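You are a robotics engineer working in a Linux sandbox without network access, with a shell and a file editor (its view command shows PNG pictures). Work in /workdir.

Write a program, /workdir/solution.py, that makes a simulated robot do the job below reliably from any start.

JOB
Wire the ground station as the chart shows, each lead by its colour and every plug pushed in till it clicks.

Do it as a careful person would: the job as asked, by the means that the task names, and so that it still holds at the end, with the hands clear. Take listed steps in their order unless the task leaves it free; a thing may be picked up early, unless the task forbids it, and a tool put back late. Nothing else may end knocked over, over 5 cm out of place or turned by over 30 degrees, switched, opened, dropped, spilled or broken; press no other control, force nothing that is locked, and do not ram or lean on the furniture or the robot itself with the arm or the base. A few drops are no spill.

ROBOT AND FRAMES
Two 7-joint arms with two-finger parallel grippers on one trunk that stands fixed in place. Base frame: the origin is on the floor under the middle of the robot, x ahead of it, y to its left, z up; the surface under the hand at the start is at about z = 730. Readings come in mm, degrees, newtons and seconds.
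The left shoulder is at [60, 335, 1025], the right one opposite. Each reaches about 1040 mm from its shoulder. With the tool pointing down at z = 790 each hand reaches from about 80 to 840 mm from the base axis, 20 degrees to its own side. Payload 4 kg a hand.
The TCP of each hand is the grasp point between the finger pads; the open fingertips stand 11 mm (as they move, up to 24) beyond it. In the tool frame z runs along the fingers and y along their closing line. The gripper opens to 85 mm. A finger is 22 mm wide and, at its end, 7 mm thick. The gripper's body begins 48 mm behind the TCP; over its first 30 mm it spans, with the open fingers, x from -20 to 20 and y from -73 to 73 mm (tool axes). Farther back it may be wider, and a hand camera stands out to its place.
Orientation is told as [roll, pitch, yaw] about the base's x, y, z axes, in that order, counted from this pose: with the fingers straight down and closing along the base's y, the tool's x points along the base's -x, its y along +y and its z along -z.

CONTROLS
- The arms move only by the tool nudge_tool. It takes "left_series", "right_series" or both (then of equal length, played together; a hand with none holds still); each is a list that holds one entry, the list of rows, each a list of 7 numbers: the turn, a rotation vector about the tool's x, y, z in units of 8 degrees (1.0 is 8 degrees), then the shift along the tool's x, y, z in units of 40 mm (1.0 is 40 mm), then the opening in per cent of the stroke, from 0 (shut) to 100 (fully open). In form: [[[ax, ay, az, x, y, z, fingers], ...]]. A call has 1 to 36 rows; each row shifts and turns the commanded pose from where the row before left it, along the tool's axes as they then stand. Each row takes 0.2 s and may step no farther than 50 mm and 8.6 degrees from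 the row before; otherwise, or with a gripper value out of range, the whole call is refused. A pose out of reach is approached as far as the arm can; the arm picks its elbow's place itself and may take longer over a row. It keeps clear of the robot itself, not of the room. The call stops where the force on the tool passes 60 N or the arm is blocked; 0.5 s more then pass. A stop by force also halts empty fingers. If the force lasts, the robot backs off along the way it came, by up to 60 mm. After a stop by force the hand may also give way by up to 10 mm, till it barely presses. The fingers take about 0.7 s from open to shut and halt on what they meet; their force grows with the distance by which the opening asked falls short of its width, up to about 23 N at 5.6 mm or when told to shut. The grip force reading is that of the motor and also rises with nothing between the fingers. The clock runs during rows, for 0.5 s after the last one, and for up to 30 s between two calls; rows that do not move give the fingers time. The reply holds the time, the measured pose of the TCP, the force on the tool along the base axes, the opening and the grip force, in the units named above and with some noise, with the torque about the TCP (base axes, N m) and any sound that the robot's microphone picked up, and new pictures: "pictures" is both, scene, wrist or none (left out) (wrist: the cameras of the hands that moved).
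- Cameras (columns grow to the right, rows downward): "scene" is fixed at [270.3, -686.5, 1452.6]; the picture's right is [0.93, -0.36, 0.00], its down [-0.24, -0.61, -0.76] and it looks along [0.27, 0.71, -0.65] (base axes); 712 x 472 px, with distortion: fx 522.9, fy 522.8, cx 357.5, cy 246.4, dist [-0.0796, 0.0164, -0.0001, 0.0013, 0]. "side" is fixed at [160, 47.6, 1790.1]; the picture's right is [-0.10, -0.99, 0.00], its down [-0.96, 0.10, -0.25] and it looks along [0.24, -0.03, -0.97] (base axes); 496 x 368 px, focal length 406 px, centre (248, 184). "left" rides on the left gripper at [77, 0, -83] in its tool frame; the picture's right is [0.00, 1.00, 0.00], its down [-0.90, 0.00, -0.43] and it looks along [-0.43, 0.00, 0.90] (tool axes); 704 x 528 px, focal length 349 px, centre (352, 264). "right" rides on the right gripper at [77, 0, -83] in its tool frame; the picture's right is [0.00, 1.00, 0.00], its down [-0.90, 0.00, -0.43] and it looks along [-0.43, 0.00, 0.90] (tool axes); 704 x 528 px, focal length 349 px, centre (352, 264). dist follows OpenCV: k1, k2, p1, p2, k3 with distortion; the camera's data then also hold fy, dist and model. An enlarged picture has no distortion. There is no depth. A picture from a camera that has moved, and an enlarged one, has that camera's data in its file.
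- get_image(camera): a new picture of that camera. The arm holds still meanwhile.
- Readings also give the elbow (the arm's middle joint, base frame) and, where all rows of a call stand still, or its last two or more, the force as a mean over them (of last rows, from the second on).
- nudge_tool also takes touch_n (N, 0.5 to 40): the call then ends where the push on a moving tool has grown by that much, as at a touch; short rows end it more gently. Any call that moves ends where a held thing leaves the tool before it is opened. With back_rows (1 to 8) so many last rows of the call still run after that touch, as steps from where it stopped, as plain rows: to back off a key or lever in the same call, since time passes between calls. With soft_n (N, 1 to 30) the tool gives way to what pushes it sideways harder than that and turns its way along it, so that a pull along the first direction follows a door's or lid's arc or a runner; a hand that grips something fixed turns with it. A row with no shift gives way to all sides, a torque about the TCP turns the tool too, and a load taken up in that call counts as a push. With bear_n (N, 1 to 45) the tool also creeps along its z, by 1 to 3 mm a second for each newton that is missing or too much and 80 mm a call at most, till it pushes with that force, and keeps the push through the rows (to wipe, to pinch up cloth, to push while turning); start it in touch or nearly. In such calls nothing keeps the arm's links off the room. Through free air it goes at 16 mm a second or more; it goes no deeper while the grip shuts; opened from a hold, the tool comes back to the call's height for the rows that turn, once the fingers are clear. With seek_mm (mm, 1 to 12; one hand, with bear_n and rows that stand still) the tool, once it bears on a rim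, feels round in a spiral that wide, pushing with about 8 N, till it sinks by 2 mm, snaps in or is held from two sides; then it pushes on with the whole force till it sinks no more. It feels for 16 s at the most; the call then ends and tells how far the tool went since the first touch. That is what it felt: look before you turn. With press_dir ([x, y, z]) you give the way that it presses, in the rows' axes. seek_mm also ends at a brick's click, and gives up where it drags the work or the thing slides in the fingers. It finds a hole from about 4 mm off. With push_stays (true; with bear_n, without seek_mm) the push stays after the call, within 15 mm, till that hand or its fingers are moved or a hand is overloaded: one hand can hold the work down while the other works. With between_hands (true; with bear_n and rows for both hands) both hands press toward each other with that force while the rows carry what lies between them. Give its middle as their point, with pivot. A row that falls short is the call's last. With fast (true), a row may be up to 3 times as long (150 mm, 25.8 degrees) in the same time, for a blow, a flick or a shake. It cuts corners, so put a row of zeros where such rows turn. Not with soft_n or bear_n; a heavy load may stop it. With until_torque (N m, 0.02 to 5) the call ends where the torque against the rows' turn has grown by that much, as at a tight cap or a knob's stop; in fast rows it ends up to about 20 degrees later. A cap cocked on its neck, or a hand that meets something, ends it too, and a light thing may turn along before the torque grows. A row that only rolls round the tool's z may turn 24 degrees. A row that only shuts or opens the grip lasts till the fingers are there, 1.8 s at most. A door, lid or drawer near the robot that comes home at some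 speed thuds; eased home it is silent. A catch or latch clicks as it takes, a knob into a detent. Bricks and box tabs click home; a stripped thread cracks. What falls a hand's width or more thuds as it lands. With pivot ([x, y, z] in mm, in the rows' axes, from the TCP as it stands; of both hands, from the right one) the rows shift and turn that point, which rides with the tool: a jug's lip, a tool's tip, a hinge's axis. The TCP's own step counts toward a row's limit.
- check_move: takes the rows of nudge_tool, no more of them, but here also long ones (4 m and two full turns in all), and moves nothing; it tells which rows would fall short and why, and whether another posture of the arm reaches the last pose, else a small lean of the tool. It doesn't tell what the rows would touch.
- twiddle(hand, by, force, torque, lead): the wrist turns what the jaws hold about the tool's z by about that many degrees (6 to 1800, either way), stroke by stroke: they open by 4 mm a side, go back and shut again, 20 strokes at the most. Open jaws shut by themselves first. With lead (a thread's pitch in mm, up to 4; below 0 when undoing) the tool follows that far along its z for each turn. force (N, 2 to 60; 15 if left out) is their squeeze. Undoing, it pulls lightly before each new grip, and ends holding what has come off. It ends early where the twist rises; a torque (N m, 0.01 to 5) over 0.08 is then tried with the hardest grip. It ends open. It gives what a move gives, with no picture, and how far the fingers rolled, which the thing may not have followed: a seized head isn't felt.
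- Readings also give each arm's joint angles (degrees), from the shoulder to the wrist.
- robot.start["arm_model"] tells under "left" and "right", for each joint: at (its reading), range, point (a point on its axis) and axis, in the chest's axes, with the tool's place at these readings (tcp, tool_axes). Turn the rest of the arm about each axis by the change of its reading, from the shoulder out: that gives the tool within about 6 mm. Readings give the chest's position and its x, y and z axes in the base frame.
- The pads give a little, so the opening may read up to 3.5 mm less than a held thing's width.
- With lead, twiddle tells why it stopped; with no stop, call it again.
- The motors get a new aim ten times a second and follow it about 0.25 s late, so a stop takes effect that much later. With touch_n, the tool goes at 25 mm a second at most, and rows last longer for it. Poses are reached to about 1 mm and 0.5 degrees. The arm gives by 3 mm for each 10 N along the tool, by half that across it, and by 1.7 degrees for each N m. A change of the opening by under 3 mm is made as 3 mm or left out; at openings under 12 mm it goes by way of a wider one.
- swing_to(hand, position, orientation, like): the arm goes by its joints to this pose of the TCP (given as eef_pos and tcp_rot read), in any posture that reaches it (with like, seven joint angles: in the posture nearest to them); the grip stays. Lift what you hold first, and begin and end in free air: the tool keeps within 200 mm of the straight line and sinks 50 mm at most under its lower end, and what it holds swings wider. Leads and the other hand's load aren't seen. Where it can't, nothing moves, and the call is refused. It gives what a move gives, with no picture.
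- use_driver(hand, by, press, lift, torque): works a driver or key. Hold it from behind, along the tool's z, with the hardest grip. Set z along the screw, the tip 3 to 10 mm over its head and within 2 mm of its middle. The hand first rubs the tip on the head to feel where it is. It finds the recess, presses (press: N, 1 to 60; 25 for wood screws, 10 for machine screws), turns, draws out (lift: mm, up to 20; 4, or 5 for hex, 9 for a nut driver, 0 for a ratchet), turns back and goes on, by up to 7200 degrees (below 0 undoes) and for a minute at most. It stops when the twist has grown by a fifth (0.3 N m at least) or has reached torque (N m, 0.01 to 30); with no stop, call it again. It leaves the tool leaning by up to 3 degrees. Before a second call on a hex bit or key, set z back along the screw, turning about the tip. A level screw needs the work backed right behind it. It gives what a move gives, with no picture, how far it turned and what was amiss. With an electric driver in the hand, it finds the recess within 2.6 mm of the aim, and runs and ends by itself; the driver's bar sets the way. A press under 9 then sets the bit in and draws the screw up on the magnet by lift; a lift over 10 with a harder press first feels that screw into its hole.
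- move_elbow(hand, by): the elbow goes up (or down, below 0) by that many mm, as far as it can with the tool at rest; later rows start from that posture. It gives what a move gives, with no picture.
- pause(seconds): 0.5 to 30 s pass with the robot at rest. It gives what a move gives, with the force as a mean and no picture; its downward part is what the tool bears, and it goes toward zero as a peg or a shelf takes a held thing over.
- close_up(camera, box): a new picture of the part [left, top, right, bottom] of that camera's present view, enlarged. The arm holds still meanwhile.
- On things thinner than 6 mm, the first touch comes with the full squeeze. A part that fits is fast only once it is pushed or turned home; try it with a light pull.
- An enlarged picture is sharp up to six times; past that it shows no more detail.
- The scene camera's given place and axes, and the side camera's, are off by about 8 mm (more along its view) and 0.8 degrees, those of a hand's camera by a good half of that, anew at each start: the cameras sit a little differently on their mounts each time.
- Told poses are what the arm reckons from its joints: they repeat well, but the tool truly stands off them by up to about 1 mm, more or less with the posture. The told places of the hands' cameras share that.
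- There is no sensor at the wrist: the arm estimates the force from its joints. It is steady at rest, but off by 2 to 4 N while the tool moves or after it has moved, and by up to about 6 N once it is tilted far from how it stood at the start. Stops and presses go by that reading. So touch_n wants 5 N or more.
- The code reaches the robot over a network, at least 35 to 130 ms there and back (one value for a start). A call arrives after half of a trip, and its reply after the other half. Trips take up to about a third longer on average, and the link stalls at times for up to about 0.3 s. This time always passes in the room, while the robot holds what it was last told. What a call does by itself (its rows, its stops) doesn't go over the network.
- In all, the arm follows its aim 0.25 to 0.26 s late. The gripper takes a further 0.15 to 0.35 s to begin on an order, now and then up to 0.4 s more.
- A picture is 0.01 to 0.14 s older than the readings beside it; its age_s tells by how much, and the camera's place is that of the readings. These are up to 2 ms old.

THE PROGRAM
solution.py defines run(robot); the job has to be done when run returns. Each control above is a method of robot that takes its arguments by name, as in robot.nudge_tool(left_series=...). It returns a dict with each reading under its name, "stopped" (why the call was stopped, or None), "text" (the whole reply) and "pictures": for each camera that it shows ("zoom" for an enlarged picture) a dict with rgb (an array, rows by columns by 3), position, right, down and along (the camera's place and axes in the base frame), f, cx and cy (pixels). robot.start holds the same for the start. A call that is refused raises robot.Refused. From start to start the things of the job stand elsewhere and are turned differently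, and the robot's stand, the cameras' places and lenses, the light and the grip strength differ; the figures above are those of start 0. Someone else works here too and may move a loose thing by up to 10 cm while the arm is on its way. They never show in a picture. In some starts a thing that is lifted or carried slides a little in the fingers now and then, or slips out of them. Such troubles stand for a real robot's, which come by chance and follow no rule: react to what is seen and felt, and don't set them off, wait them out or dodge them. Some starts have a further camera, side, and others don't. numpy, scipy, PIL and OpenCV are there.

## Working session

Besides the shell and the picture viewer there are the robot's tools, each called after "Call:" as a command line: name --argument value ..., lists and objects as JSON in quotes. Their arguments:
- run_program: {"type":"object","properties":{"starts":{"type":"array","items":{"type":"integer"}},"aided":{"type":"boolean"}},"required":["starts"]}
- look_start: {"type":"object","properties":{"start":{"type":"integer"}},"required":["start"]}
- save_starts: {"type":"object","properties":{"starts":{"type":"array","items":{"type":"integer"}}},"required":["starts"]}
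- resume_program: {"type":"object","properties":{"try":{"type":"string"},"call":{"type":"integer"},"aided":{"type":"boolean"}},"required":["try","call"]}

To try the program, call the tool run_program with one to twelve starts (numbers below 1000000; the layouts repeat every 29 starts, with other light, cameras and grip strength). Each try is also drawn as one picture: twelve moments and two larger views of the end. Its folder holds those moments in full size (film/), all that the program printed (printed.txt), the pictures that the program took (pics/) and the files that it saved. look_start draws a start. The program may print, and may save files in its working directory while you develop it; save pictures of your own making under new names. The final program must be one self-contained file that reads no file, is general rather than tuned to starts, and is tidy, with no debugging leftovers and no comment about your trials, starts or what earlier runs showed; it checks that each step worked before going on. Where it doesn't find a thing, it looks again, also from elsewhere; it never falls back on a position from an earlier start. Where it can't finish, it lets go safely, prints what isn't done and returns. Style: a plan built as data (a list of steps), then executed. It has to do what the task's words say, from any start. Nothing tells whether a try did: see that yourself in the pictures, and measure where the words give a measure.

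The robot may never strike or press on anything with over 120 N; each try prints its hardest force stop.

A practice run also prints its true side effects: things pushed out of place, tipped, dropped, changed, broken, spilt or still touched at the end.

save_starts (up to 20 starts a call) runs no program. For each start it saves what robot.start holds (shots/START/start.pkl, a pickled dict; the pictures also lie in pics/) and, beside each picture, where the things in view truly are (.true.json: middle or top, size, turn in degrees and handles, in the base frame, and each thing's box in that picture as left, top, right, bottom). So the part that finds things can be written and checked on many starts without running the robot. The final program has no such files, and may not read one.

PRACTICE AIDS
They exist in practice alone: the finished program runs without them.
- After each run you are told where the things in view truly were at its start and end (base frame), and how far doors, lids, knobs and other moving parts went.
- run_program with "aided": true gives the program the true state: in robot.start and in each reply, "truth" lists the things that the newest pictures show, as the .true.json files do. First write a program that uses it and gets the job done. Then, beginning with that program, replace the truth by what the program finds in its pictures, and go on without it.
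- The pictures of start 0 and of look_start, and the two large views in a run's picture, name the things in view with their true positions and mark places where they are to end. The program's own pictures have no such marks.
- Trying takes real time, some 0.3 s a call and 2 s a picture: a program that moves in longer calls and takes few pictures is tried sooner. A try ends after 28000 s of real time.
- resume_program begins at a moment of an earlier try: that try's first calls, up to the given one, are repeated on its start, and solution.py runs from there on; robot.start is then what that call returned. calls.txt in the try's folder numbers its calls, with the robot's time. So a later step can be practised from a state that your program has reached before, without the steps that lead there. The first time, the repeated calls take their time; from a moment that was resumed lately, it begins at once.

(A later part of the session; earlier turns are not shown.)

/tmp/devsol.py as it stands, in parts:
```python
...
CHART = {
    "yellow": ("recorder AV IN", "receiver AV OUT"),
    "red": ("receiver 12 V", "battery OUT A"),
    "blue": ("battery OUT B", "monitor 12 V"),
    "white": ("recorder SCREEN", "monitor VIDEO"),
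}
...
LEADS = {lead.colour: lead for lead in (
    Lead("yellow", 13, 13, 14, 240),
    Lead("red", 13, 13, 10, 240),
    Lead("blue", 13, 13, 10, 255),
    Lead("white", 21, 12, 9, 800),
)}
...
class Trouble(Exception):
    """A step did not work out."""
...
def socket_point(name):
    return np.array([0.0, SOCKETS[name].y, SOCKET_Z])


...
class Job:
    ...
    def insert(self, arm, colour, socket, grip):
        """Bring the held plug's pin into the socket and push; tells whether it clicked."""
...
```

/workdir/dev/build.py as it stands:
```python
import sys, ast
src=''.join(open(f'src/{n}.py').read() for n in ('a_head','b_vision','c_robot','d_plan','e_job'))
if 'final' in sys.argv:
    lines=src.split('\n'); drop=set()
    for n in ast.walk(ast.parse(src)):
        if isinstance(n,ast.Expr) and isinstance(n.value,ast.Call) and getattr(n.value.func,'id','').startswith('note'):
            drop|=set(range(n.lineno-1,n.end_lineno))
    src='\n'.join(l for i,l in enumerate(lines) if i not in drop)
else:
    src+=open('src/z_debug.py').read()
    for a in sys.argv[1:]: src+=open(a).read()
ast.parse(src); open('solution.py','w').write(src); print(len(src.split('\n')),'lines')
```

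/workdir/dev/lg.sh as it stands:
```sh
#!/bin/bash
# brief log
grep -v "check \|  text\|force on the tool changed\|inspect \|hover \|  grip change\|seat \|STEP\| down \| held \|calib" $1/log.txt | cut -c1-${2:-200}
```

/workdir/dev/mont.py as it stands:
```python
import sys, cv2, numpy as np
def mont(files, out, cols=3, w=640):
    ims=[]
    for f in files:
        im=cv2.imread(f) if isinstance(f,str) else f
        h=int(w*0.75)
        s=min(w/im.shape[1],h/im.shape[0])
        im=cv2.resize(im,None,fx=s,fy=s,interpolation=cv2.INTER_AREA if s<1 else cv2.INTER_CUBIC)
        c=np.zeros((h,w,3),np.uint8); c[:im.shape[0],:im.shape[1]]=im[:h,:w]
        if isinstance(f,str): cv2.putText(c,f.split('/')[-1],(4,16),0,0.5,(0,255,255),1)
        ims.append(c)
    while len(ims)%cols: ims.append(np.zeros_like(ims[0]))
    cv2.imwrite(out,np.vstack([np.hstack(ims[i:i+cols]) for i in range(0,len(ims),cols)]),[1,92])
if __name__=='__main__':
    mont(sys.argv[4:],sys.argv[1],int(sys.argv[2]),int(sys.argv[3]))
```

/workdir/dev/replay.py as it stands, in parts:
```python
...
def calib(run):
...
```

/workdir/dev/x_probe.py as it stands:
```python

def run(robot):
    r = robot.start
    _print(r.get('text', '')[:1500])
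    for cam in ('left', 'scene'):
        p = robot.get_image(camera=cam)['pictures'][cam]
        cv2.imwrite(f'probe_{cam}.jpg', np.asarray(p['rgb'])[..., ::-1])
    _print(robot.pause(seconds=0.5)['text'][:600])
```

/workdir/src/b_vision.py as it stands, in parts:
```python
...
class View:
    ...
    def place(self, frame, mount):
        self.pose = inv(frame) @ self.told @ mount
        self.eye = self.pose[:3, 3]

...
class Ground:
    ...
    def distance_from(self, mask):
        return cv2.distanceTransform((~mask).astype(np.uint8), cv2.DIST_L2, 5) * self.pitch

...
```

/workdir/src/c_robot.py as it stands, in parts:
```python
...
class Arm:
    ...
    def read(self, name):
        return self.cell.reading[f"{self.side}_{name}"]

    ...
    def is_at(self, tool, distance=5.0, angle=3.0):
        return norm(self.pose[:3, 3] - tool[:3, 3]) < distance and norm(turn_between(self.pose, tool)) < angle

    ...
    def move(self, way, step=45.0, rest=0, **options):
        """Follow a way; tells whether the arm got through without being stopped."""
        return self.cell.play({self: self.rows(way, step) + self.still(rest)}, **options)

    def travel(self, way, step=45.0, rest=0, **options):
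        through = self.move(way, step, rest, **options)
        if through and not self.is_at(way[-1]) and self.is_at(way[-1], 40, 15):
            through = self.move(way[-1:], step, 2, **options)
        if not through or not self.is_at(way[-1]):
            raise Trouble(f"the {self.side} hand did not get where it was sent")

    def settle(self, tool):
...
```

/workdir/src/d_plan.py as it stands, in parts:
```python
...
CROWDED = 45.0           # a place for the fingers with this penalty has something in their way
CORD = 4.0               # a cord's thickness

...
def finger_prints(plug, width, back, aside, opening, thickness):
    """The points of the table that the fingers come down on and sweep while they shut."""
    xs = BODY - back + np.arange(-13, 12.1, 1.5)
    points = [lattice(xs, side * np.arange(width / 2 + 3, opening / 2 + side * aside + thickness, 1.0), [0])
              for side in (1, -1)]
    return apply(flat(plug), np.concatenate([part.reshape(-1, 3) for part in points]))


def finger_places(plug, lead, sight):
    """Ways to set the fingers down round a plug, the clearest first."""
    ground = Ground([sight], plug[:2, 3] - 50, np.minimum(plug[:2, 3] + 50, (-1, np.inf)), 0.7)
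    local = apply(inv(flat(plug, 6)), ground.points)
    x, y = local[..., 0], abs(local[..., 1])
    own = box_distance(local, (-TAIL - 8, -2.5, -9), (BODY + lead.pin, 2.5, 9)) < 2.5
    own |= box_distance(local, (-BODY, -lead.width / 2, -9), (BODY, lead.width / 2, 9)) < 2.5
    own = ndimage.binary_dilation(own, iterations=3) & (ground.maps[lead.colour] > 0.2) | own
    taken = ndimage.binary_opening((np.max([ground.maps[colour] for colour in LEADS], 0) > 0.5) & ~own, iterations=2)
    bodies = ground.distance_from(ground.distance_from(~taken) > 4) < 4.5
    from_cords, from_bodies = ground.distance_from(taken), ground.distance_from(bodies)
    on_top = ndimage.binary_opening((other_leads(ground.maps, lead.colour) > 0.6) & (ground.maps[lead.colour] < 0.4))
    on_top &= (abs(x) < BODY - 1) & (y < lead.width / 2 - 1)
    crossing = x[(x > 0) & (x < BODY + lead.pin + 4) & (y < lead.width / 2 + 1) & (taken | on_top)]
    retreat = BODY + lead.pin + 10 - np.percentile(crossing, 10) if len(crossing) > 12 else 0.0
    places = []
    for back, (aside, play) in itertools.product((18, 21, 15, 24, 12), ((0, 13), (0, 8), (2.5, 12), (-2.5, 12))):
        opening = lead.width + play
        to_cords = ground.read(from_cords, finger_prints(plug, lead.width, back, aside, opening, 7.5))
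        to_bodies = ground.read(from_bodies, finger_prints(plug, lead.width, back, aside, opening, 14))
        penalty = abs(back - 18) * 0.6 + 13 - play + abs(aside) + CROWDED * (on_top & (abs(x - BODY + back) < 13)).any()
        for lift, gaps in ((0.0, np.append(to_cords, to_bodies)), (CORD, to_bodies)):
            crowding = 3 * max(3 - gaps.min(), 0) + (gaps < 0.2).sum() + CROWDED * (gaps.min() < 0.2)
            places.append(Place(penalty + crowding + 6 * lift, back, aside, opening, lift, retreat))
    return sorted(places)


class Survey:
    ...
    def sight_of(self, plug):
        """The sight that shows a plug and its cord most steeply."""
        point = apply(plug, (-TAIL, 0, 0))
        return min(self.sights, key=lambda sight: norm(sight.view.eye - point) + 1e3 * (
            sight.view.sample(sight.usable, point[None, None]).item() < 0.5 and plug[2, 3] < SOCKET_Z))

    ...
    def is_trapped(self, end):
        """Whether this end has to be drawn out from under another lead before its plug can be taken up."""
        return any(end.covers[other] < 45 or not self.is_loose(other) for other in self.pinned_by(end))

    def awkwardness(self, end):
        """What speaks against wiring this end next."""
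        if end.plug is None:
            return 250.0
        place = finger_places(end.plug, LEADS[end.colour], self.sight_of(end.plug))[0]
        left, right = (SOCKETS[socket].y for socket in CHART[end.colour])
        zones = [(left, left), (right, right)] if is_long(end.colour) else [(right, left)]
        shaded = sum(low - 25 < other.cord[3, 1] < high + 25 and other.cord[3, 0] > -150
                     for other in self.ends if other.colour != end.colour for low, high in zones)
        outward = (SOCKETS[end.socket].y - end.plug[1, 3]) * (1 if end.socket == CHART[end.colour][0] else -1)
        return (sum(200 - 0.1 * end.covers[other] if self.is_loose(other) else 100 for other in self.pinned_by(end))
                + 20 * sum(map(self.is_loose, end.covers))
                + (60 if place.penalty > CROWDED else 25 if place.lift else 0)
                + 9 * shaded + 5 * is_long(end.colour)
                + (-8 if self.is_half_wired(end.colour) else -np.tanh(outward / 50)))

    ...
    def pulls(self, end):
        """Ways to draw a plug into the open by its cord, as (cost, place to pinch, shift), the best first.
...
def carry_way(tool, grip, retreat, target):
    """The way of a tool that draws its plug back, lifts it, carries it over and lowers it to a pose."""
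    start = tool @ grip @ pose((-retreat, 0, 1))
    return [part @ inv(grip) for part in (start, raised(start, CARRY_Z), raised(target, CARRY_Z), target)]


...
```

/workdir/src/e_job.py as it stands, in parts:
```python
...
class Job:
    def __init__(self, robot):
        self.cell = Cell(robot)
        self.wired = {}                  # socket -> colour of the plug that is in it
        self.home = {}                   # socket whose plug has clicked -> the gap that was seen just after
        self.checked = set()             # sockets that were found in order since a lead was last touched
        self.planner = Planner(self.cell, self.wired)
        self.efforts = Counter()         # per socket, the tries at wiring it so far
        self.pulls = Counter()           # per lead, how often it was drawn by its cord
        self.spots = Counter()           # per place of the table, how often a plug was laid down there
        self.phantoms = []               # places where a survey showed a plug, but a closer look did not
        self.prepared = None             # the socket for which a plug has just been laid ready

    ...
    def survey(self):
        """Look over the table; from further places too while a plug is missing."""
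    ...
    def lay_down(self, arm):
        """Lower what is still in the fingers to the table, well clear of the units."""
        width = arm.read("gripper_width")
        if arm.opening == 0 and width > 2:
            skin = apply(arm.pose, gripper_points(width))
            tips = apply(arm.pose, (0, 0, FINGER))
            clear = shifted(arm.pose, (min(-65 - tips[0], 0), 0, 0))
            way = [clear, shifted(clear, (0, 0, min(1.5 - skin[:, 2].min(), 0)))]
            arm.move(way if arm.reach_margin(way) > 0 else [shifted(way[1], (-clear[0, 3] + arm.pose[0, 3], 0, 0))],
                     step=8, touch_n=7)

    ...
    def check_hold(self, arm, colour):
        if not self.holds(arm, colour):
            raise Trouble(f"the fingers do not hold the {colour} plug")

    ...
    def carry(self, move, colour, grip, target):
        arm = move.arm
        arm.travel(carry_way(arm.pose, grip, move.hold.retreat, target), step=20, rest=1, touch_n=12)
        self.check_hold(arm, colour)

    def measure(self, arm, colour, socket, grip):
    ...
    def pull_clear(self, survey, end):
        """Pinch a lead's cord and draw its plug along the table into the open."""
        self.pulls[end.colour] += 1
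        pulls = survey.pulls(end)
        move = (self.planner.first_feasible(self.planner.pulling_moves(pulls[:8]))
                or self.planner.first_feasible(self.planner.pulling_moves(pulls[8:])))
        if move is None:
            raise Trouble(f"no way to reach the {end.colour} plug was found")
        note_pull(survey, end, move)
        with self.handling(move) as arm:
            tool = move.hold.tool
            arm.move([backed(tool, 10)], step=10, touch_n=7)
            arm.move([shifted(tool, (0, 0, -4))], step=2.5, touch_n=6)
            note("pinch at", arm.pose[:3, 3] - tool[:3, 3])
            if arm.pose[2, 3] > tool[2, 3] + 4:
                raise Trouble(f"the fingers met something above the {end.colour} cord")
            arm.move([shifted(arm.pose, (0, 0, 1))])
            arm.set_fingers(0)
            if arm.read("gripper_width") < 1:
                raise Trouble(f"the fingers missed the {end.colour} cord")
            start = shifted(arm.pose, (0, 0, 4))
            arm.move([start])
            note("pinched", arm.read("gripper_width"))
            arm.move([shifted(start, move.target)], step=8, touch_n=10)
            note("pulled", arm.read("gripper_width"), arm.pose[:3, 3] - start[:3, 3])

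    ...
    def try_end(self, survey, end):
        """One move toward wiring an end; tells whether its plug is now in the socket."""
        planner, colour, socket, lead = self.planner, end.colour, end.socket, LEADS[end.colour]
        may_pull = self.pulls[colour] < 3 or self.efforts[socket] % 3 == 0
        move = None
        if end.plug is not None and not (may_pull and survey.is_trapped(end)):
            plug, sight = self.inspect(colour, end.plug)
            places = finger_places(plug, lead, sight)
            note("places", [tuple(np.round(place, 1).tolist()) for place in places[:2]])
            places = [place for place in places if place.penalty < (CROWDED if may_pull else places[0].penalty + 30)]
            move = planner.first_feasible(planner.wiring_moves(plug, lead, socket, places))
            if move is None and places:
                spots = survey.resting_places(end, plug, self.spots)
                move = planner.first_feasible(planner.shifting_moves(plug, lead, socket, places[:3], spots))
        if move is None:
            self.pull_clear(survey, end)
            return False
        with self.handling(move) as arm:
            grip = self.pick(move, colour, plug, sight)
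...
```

View /tmp/g.jpg

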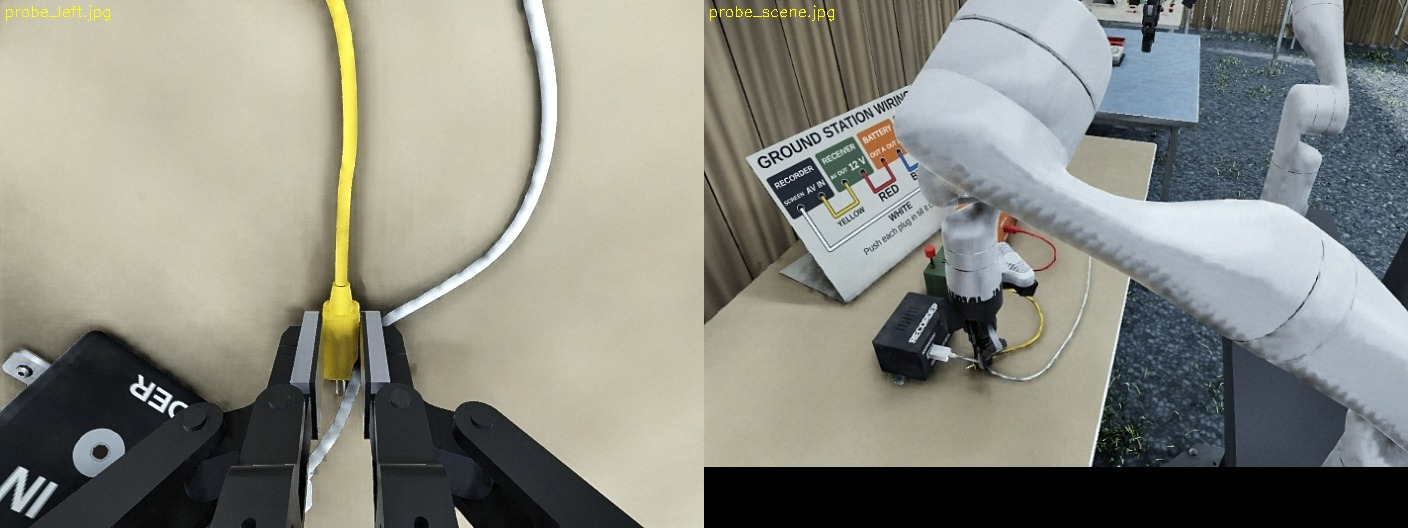

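Call:
resume_program --try "030_start4026" --call 322

```text
start 4026: the program ran to its end; ended at 550 s after 3 calls; force stops 0; side effects: station yellow lead a is still touched; picture: runs/032_start4026/film.png
truly, at the start (base frame, mm): yellow lead middle [476.0, 54.0, 733.0]; yellow plug middle [540.0, 121.0, 736.0], turned -74.0 degrees; yellow plug middle [565.0, 30.0, 736.0], turned -74.0 degrees; red lead middle [457.0, 29.0, 734.0]; red plug middle [538.0, 70.0, 736.0], turned -94.0 degrees; red plug middle [528.0, -24.0, 736.0], turned -93.0 degrees; blue lead middle [418.0, -133.0, 733.0]; blue plug middle [507.0, -101.0, 736.0], turned -104.0 degrees; blue plug middle [481.0, -203.0, 736.0], turned -104.0 degrees; white lead middle [364.0, -58.0, 696.0]; white plug middle [514.0, 255.0, 736.0], turned -72.0 degrees; white plug middle [484.0, -370.0, 736.0], turned -100.0 degrees
truly, at the end (base frame, mm): yellow lead middle [522.0, 84.0, 750.0]; yellow plug middle [564.0, 190.0, 738.0], turned -44.0 degrees; yellow plug middle [613.0, 30.0, 770.0], turned -90.0 degrees; red lead middle [536.0, -88.0, 762.0]; red plug middle [611.0, -30.0, 770.0], turned -90.0 degrees; red plug middle [611.0, -145.0, 770.0], turned -90.0 degrees; blue lead middle [536.0, -272.0, 761.0]; blue plug middle [611.0, -205.0, 770.0], turned -90.0 degrees; blue plug middle [611.0, -340.0, 770.0], turned -90.0 degrees; white lead middle [466.0, -106.0, 737.0]; white plug middle [585.0, 250.0, 739.0], turned -50.0 degrees; white plug middle [610.0, -410.0, 770.0], turned -91.0 degrees; wiring chart middle [890.0, -114.0, 863.0], turned -103.0 degrees
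clock: 548.5
left_eef_pos: [549.6, 174.5, 759.4]
left_tcp_rot: [-0.3, -0.4, 47.9]
left_contact_force: [10.0, -8.2, -1.2]
left_ft_torque: [0.07, -0.02, -0.2]
left_gripper_width: 13.4
left_grasp_force: 32.6
left_joint angles: [-8.7, 58.2, -47.4, 91.5, 51.3, 53.7, 74.9]
left_elbow: [410.1, 391.0, 1250.0]
right_eef_pos: [400.2, -579.6, 1060.5]
right_tcp_rot: [0.1, -0.1, 0.1]
right_contact_force: [0.0, 0.1, 0.2]
right_ft_torque: [-0.33, 0.36, 0.05]
right_gripper_width: 85.1
right_grasp_force: 0.0
right_joint angles: [-81.8, 43.2, -91.4, 83.8, 43.4, 95.4, 175.1]
right_elbow: [88.9, -612.1, 1336.0]
left joints allow a turn about the tool's z of: [110.0, -340.0]
chest position: [-0.1, -0.1, 1024.6]
chest axes: [[1.0, 0.0, 0.0], [0.0, 1.0, 0.0], [0.0, 0.0, 1.0]]
heard: pop
stopped in row 2 (left hand): the force on the tool changed by as much as was asked; the commanded pose now lies on the row's line, as far along as the tool got
clock: 549.9
left_eef_pos: [548.4, 174.0, 759.5]
left_tcp_rot: [-0.1, -0.4, 47.9]
left_contact_force: [1.0, 1.4, 0.4]
left_mean force: [0.85, 0.57, 0.59]
left_ft_torque: [-0.19, 0.23, -0.1]
left_gripper_width: 13.1
left_grasp_force: 33.2
left_joint angles: [-8.6, 58.2, -47.4, 91.4, 51.2, 53.9, 74.9]
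left_elbow: [410.0, 390.0, 1250.0]
right_eef_pos: [400.1, -579.6, 1060.6]
right_tcp_rot: [0.1, -0.1, 0.1]
right_contact_force: [-0.5, 0.0, 0.6]
right_mean force: [-0.5, 0.1, 0.73]
right_ft_torque: [-0.31, 0.28, 0.03]
right_gripper_width: 85.1
right_grasp_force: 0.0
right_joint angles: [-81.8, 43.2,
```

```bash
cd /workdir && cat runs/02[0-5]*/printed.txt runs/027*/printed.txt runs/030*/printed.txt | grep -v "^All" | sed 's/: .*swing.*/: swing/' | sort | uniq -c | sort -rn | head -20; grep -l "did not get" runs/0[123]*/printed.txt
```

```text
     10 wire_next_plug: the white plug is not where it was seen
      7 the left arm could not swing: it found no way there; nothing moved
      4 wire_next_plug: the left hand did not get where it was sent
      3 wire_next_plug: the white plug is rolled in the fingers
      3 the right arm could not swing: it found no way there; nothing moved
      3 check_socket: the white plug is not where it was seen
      2 wire_next_plug: the white plug sits badly in the fingers
      2 wire_next_plug: the right hand did not get where it was sent
      1 wire_next_plug: the white plug has slipped in the fingers
      1 wire_next_plug: the white plug did not enter monitor VIDEO
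      1 wire_next_plug: the red plug sits badly in the fingers
      1 wire_next_plug: the fingers do not hold the white plug
      1 check_socket: the white plug is not in recorder SCREEN
      1 Not done, no plug is home at: recorder SCREEN
      1 Not done, no plug is home at: monitor VIDEO
      1 DEV LIMIT
runs/010_start26/printed.txt
runs/013_start1/printed.txt
runs/014_start3/printed.txt
runs/020_start43/printed.txt
runs/021_start58/printed.txt
runs/022_start1037/printed.txt
runs/030_start4026/printed.txt
```

```bash
cd /workdir && python3 - <<'E'
def sub(p, old, new):
    s=open(p).read(); assert s.count(old)==1, (p, old, s.count(old)); open(p,'w').write(s.replace(old,new))
p='src/d_plan.py'
sub(p, '''CORD = 4.0 ''', '''BARRED = 1000.0          # one with this penalty would catch a cord that hangs in the air
CORD = 4.0 ''')
sub(p, "def finger_places(plug, lead, sight):", "def finger_places(plug, lead, sight, wired):")
sub(p, '''    places = []
    for back,''', '''    hanging = taken & (retreat > 0)
    for socket, colour in wired.items():
        hanging |= taken & (ground.maps[colour] > 0.5) & (norm(ground.points - socket_point(socket), axis=-1) < 150)
    from_hanging = ground.distance_from(hanging)
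    places = []
    for back,''')
sub(p, '''        to_cords = ground.read(from_cords, finger_prints(plug, lead.width, back, aside, opening, 7.5))
''', '''        prints = finger_prints(plug, lead.width, back, aside, opening, 7.5)
        to_cords, to_hanging = ground.read(from_cords, prints), ground.read(from_hanging, prints)
''')
sub(p, '''        for lift, gaps in ((0.0, np.append(to_cords, to_bodies)), (CORD, to_bodies)):
''', '''        penalty += BARRED * (to_hanging.min() < 0.2)
        for lift, gaps in ((0.0, np.append(to_cords, to_bodies)), (CORD, np.append(to_hanging, to_bodies))):
''')
sub(p, "finger_places(end.plug, LEADS[end.colour], self.sight_of(end.plug))[0]", "finger_places(end.plug, LEADS[end.colour], self.sight_of(end.plug), self.wired)[0]")
p='src/e_job.py'
sub(p, "finger_places(plug, lead, sight)", "finger_places(plug, lead, sight, self.wired)")
sub(p, '''            places = [place for place in places if place.penalty < (CROWDED if may_pull else places[0].penalty + 30)]
''', '''            limit = CROWDED if may_pull else min(places[0].penalty + 30, BARRED)
            places = [place for place in places if place.penalty < limit]
''')
sub(p, "not (may_pull and survey.is_trapped(end)):", "not (may_pull and (survey.is_trapped(end) or colour in self.snagged)):")
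sub(p, '''        self.phantoms = [] ''', '''        self.snagged = set()             # leads that held the hand back when their plug was carried
        self.phantoms = [] ''')
sub(p, '''        arm.travel(carry_way(arm.pose, grip, move.hold.retreat, target), step=20, rest=1, touch_n=12)
        self.check_hold(arm, colour)
''', '''        way = carry_way(arm.pose, grip, move.hold.retreat, target)
        through = arm.move(way, step=20, rest=1, touch_n=12)
        self.check_hold(arm, colour)
        if not through:
            self.snagged.add(colour)
            raise Trouble(f"the {colour} lead has snagged")
        arm.arrive(way[-1], step=20, touch_n=12)
''')
sub(p, '''        self.pulls[end.colour] += 1
''', '''        self.pulls[end.colour] += 1
        self.snagged.discard(end.colour)
''')
sub(p, "min(1.5 - skin[:, 2].min(), 0)", "min(CORD + 1.5 - skin[:, 2].min(), 0)")
p='src/c_robot.py'
sub(p, '''    def travel(self, way, step=45.0, rest=0, **options):
        through = self.move(way, step, rest, **options)
        if through and not self.is_at(way[-1]) and self.is_at(way[-1], 40, 15):
            through = self.move(way[-1:], step, 2, **options)
        if not through or not self.is_at(way[-1]):
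            raise Trouble(f"the {self.side} hand did not get where it was sent")
''', '''    def travel(self, way, step=45.0, rest=0):
        if not self.move(way, step, rest):
            raise Trouble(f"the {self.side} hand was stopped on its way")
        self.arrive(way[-1], step)

    def arrive(self, tool, step, **options):
        """See that a move has ended at its pose, and finish it if it fell a little short."""
        if not self.is_at(tool) and self.is_at(tool, 40, 15):
            self.move([tool], step, 2, **options)
        if not self.is_at(tool):
            raise Trouble(f"the {self.side} hand did not get where it was sent")
''')
E
grep -n "travel(" src/*.py; python3 dev/build.py; grep -B3 -A3 "did not get" runs/020_start43/log.txt runs/021_start58/log.txt runs/022_start1037/log.txt | cut -c1-210
```

```text
src/c_robot.py:127:    def travel(self, way, step=45.0, rest=0):
src/e_job.py:123:            arm.travel(arm.route(move.way[0]))
src/e_job.py:124:            arm.travel(move.way[1:2], step=30, rest=1)
src/e_job.py:216:            arm.travel([ready], step=8, rest=1)
src/e_job.py:236:            arm.travel([ready, stand_off(socket, lead, grip) @ inv(grip)], step=5, rest=1)
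1702 lines
runs/020_start43/log.txt-[190   346] hover white [-167.7 -573.7    9.9] [-12.3   3.  -20.7] score 0.00 share 0.79 err [-0.4 -0.6  0.6] 0 tilt 90
runs/020_start43/log.txt-[192   350] down [ 0.1 -0.5  0.2] 23.90 43.90
runs/020_start43/log.txt-[193   353]   reply stopped in row 5 (right hand): the held thing left the tool; the commanded pose is now the measured one 
runs/020_start43/log.txt:[195   357] PRINT wire_next_plug: the right hand did not get where it was sent
runs/020_start43/log.txt-[195   357] STEP wire_next_plug
runs/020_start43/log.txt-[201   363] ends [('w', 'SCREEN', 6, {}), ('w', ' VIDEO', 4, {})] -> recorder SCREEN
runs/020_start43/log.txt-[203   367] inspect white [-185.    29.5    7.1] [-0.5  0.3 27.7] score 1.00 share 0.60 err [ 0.4  0.1 -2.2] -0 tilt 90
--
runs/021_start58/log.txt-[148   261] down [-0.1 -0.4  0.2] 20.80 27.90
runs/021_start58/log.txt-[149   265]   text ['right hand out of reach, approached as far as the arm can: row 8 (row 8: joint 4 at its end (1 is at the shoulder); short by 1.0 mm and 4.0 degrees)']
runs/021_start58/log.txt-[152   271]   text ['right hand out of reach, approached as far as the arm can: row 1 (row 1: joint 4 at its end (1 is at the shoulder); short by 24.0 mm and 0.0 degrees)']
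runs/021_start58/log.txt:[152   271] PRINT wire_next_plug: the right hand did not get where it was sent
runs/021_start58/log.txt-[152   271] STEP wire_next_plug
runs/021_start58/log.txt-[167   290] ends [('r', 'r 12 V', 250, {'y': 27}), ('r', ' OUT A', 99, {'y': 268}), ('b', ' OUT B', 216, {'w': 40}), ('b', 'r 12 V', 20, {'w': 83}), ('w', 'SCREEN', 6, {}), ('w', ' VIDE
runs/021_start58/log.txt-[169   298] inspect white [-70.7 149.9   6.9] [ 0.1  0.5 34.3] score 0.95 share 0.86 err [-0.6  0.6  1.1] 0 tilt 90grep: runs/022_start1037/log.txt: No such file or directory
```

```bash
cd /workdir && cp solution.py /tmp/devsol.py && cat > dev/mkresume.py <<'E'
"""usage: mkresume.py run 'socket,socket' (the unwired ones)"""
import sys; sys.path.insert(0,'dev')
from replay import *
frame,mounts,P=calib(sys.argv[1]); loose=sys.argv[2].split(',')
open('dev/x_probe.py','w').write(f'''

_plan = build_plan
def build_plan(): return _plan()[2:]
_init = Job.__init__
def _new(self, robot):
    a = robot.get_image(camera='left'); b = robot.get_image(camera='right'); r = robot.pause(seconds=0.5)
    robot.start = {{**r, 'pictures': {{**a['pictures'], **b['pictures']}}}}
    _init(self, robot)
    self.cell.frame = np.array({frame.tolist()})
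    self.cell.mounts.update(left=np.array({mounts['left'].tolist()}), right=np.array({mounts['right'].tolist()}))
    for c, ss in CHART.items():
        for s in ss:
            if s not in {loose}: self.wired[s] = c; self.home[s] = None
Job.__init__ = _new
''')
E
python3 dev/mkresume.py runs/030_start4026 'recorder AV IN' && python3 dev/build.py dev/x_probe.py
```

```text
1717 lines
```

Call:
resume_program --try "030_start4026" --call 261

```text
start 4026: the program ran to its end; ended at 562 s after 63 calls; force stops 0; side effects: none; picture: runs/033_start4026/film.png
truly, at the start (base frame, mm): yellow lead middle [476.0, 54.0, 733.0]; yellow plug middle [540.0, 121.0, 736.0], turned -74.0 degrees; yellow plug middle [565.0, 30.0, 736.0], turned -74.0 degrees; red lead middle [457.0, 29.0, 734.0]; red plug middle [538.0, 70.0, 736.0], turned -94.0 degrees; red plug middle [528.0, -24.0, 736.0], turned -93.0 degrees; blue lead middle [418.0, -133.0, 733.0]; blue plug middle [507.0, -101.0, 736.0], turned -104.0 degrees; blue plug middle [481.0, -203.0, 736.0], turned -104.0 degrees; white lead middle [364.0, -58.0, 696.0]; white plug middle [514.0, 255.0, 736.0], turned -72.0 degrees; white plug middle [484.0, -370.0, 736.0], turned -100.0 degrees
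truly, at the end (base frame, mm): yellow lead middle [535.0, 85.0, 762.0]; yellow plug middle [613.0, 140.0, 770.0], turned -90.0 degrees; yellow plug middle [613.0, 30.0, 770.0], turned -90.0 degrees; red lead middle [536.0, -88.0, 762.0]; red plug middle [611.0, -30.0, 770.0], turned -90.0 degrees; red plug middle [611.0, -145.0, 770.0], turned -90.0 degrees; blue lead middle [536.0, -272.0, 761.0]; blue plug middle [611.0, -205.0, 770.0], turned -90.0 degrees; blue plug middle [611.0, -340.0, 770.0], turned -90.0 degrees; white lead middle [470.0, -90.0, 740.0]; white plug middle [610.0, 200.0, 770.0], turned -90.0 degrees; white plug middle [611.0, -410.0, 770.0], turned -90.0 degrees
All leads are wired.
```

```bash
cd /workdir && dev/lg.sh runs/033_start4026 170 | grep -v joints | head -30; cd runs/033_start4026; python3 ../../dev/mont.py /tmp/g.jpg 2 700 *ground_pull* *inspect*
```

```text
[  9   478] ends [('y', ' AV IN', -8, {})] -> recorder AV IN
[ 11   482] places [(1064.1, 24.0, -2.5, 25.0, 0.0, 29.2), (1066.6, 24.0, 0.0, 26.0, 0.0, 29.2)]
[ 12   482] move left lean 0.00 yaw 46.00 cost 6.09 open 22 [-34.5 -28.9   0. ]
[ 16   491] pinch at [ 0.7 -0.5 -1.5]
[ 19   495] pinched 2.90
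[ 20   498] pulled 2.90 [-34.5 -28.3  -0.5]
[ 28   509] ends [('y', ' AV IN', -8, {})] -> recorder AV IN
[ 30   513] places [(0.0, 18.0, 0.0, 26.0, 0.0, 0.0), (1.8, 15.0, 0.0, 26.0, 0.0, 0.0)]
[ 31   513] move left lean -25.00 yaw 47.82 cost -1.25 open 26 None
[ 42   536] touch [11.8 -0.  -0.6] [0.5 0.4 0.7]
[ 43   537]   reply  snap
[ 43   537] press 20 [-0.5 -0.1 -1.4] [-11.4   2.8   0.8]
[ 44   539] WIRED recorder AV IN True
[ 48   545] gap recorder AV IN -1.00 
[ 50   547] gap recorder SCREEN -0.50 
[ 52   549] gap receiver AV OUT -0.75 
[ 54   552] gap receiver 12 V -0.75 
[ 56   554] gap battery OUT A -0.75 
[ 58   556] gap battery OUT B -0.75 
[ 60   558] gap monitor 12 V -1.00 
[ 62   559] gap monitor VIDEO -0.25 
[ 63   562] PRINT All leads are wired.
[ 63   562] cpu 7.34
```

View /tmp/g.jpg

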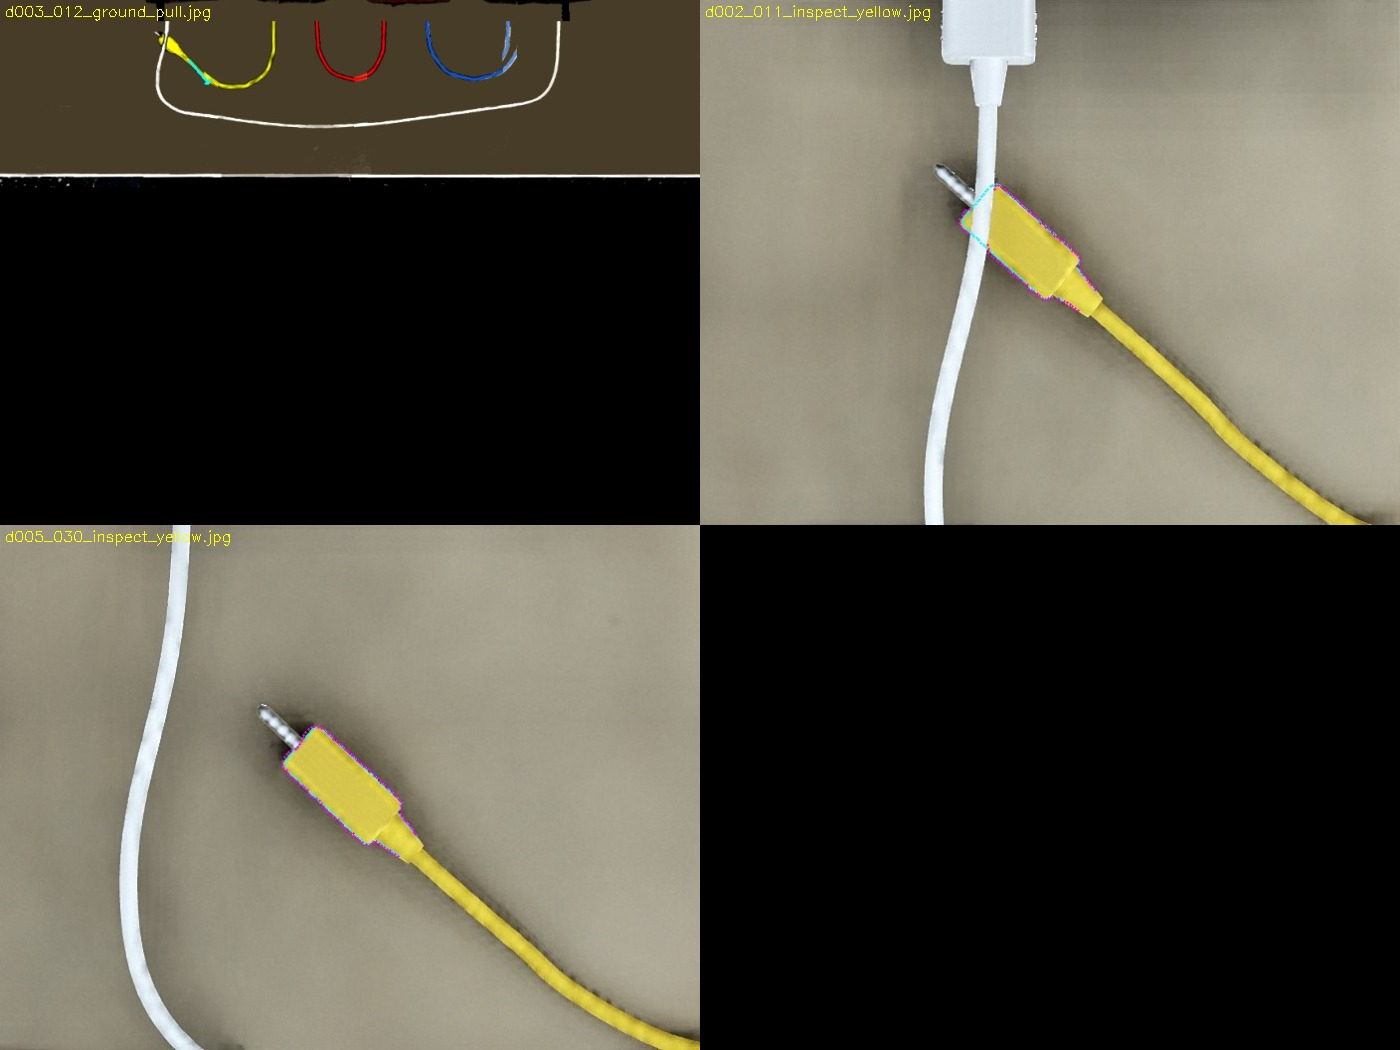

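```bash
cd /workdir && python3 dev/build.py
```

```text
1702 lines
```

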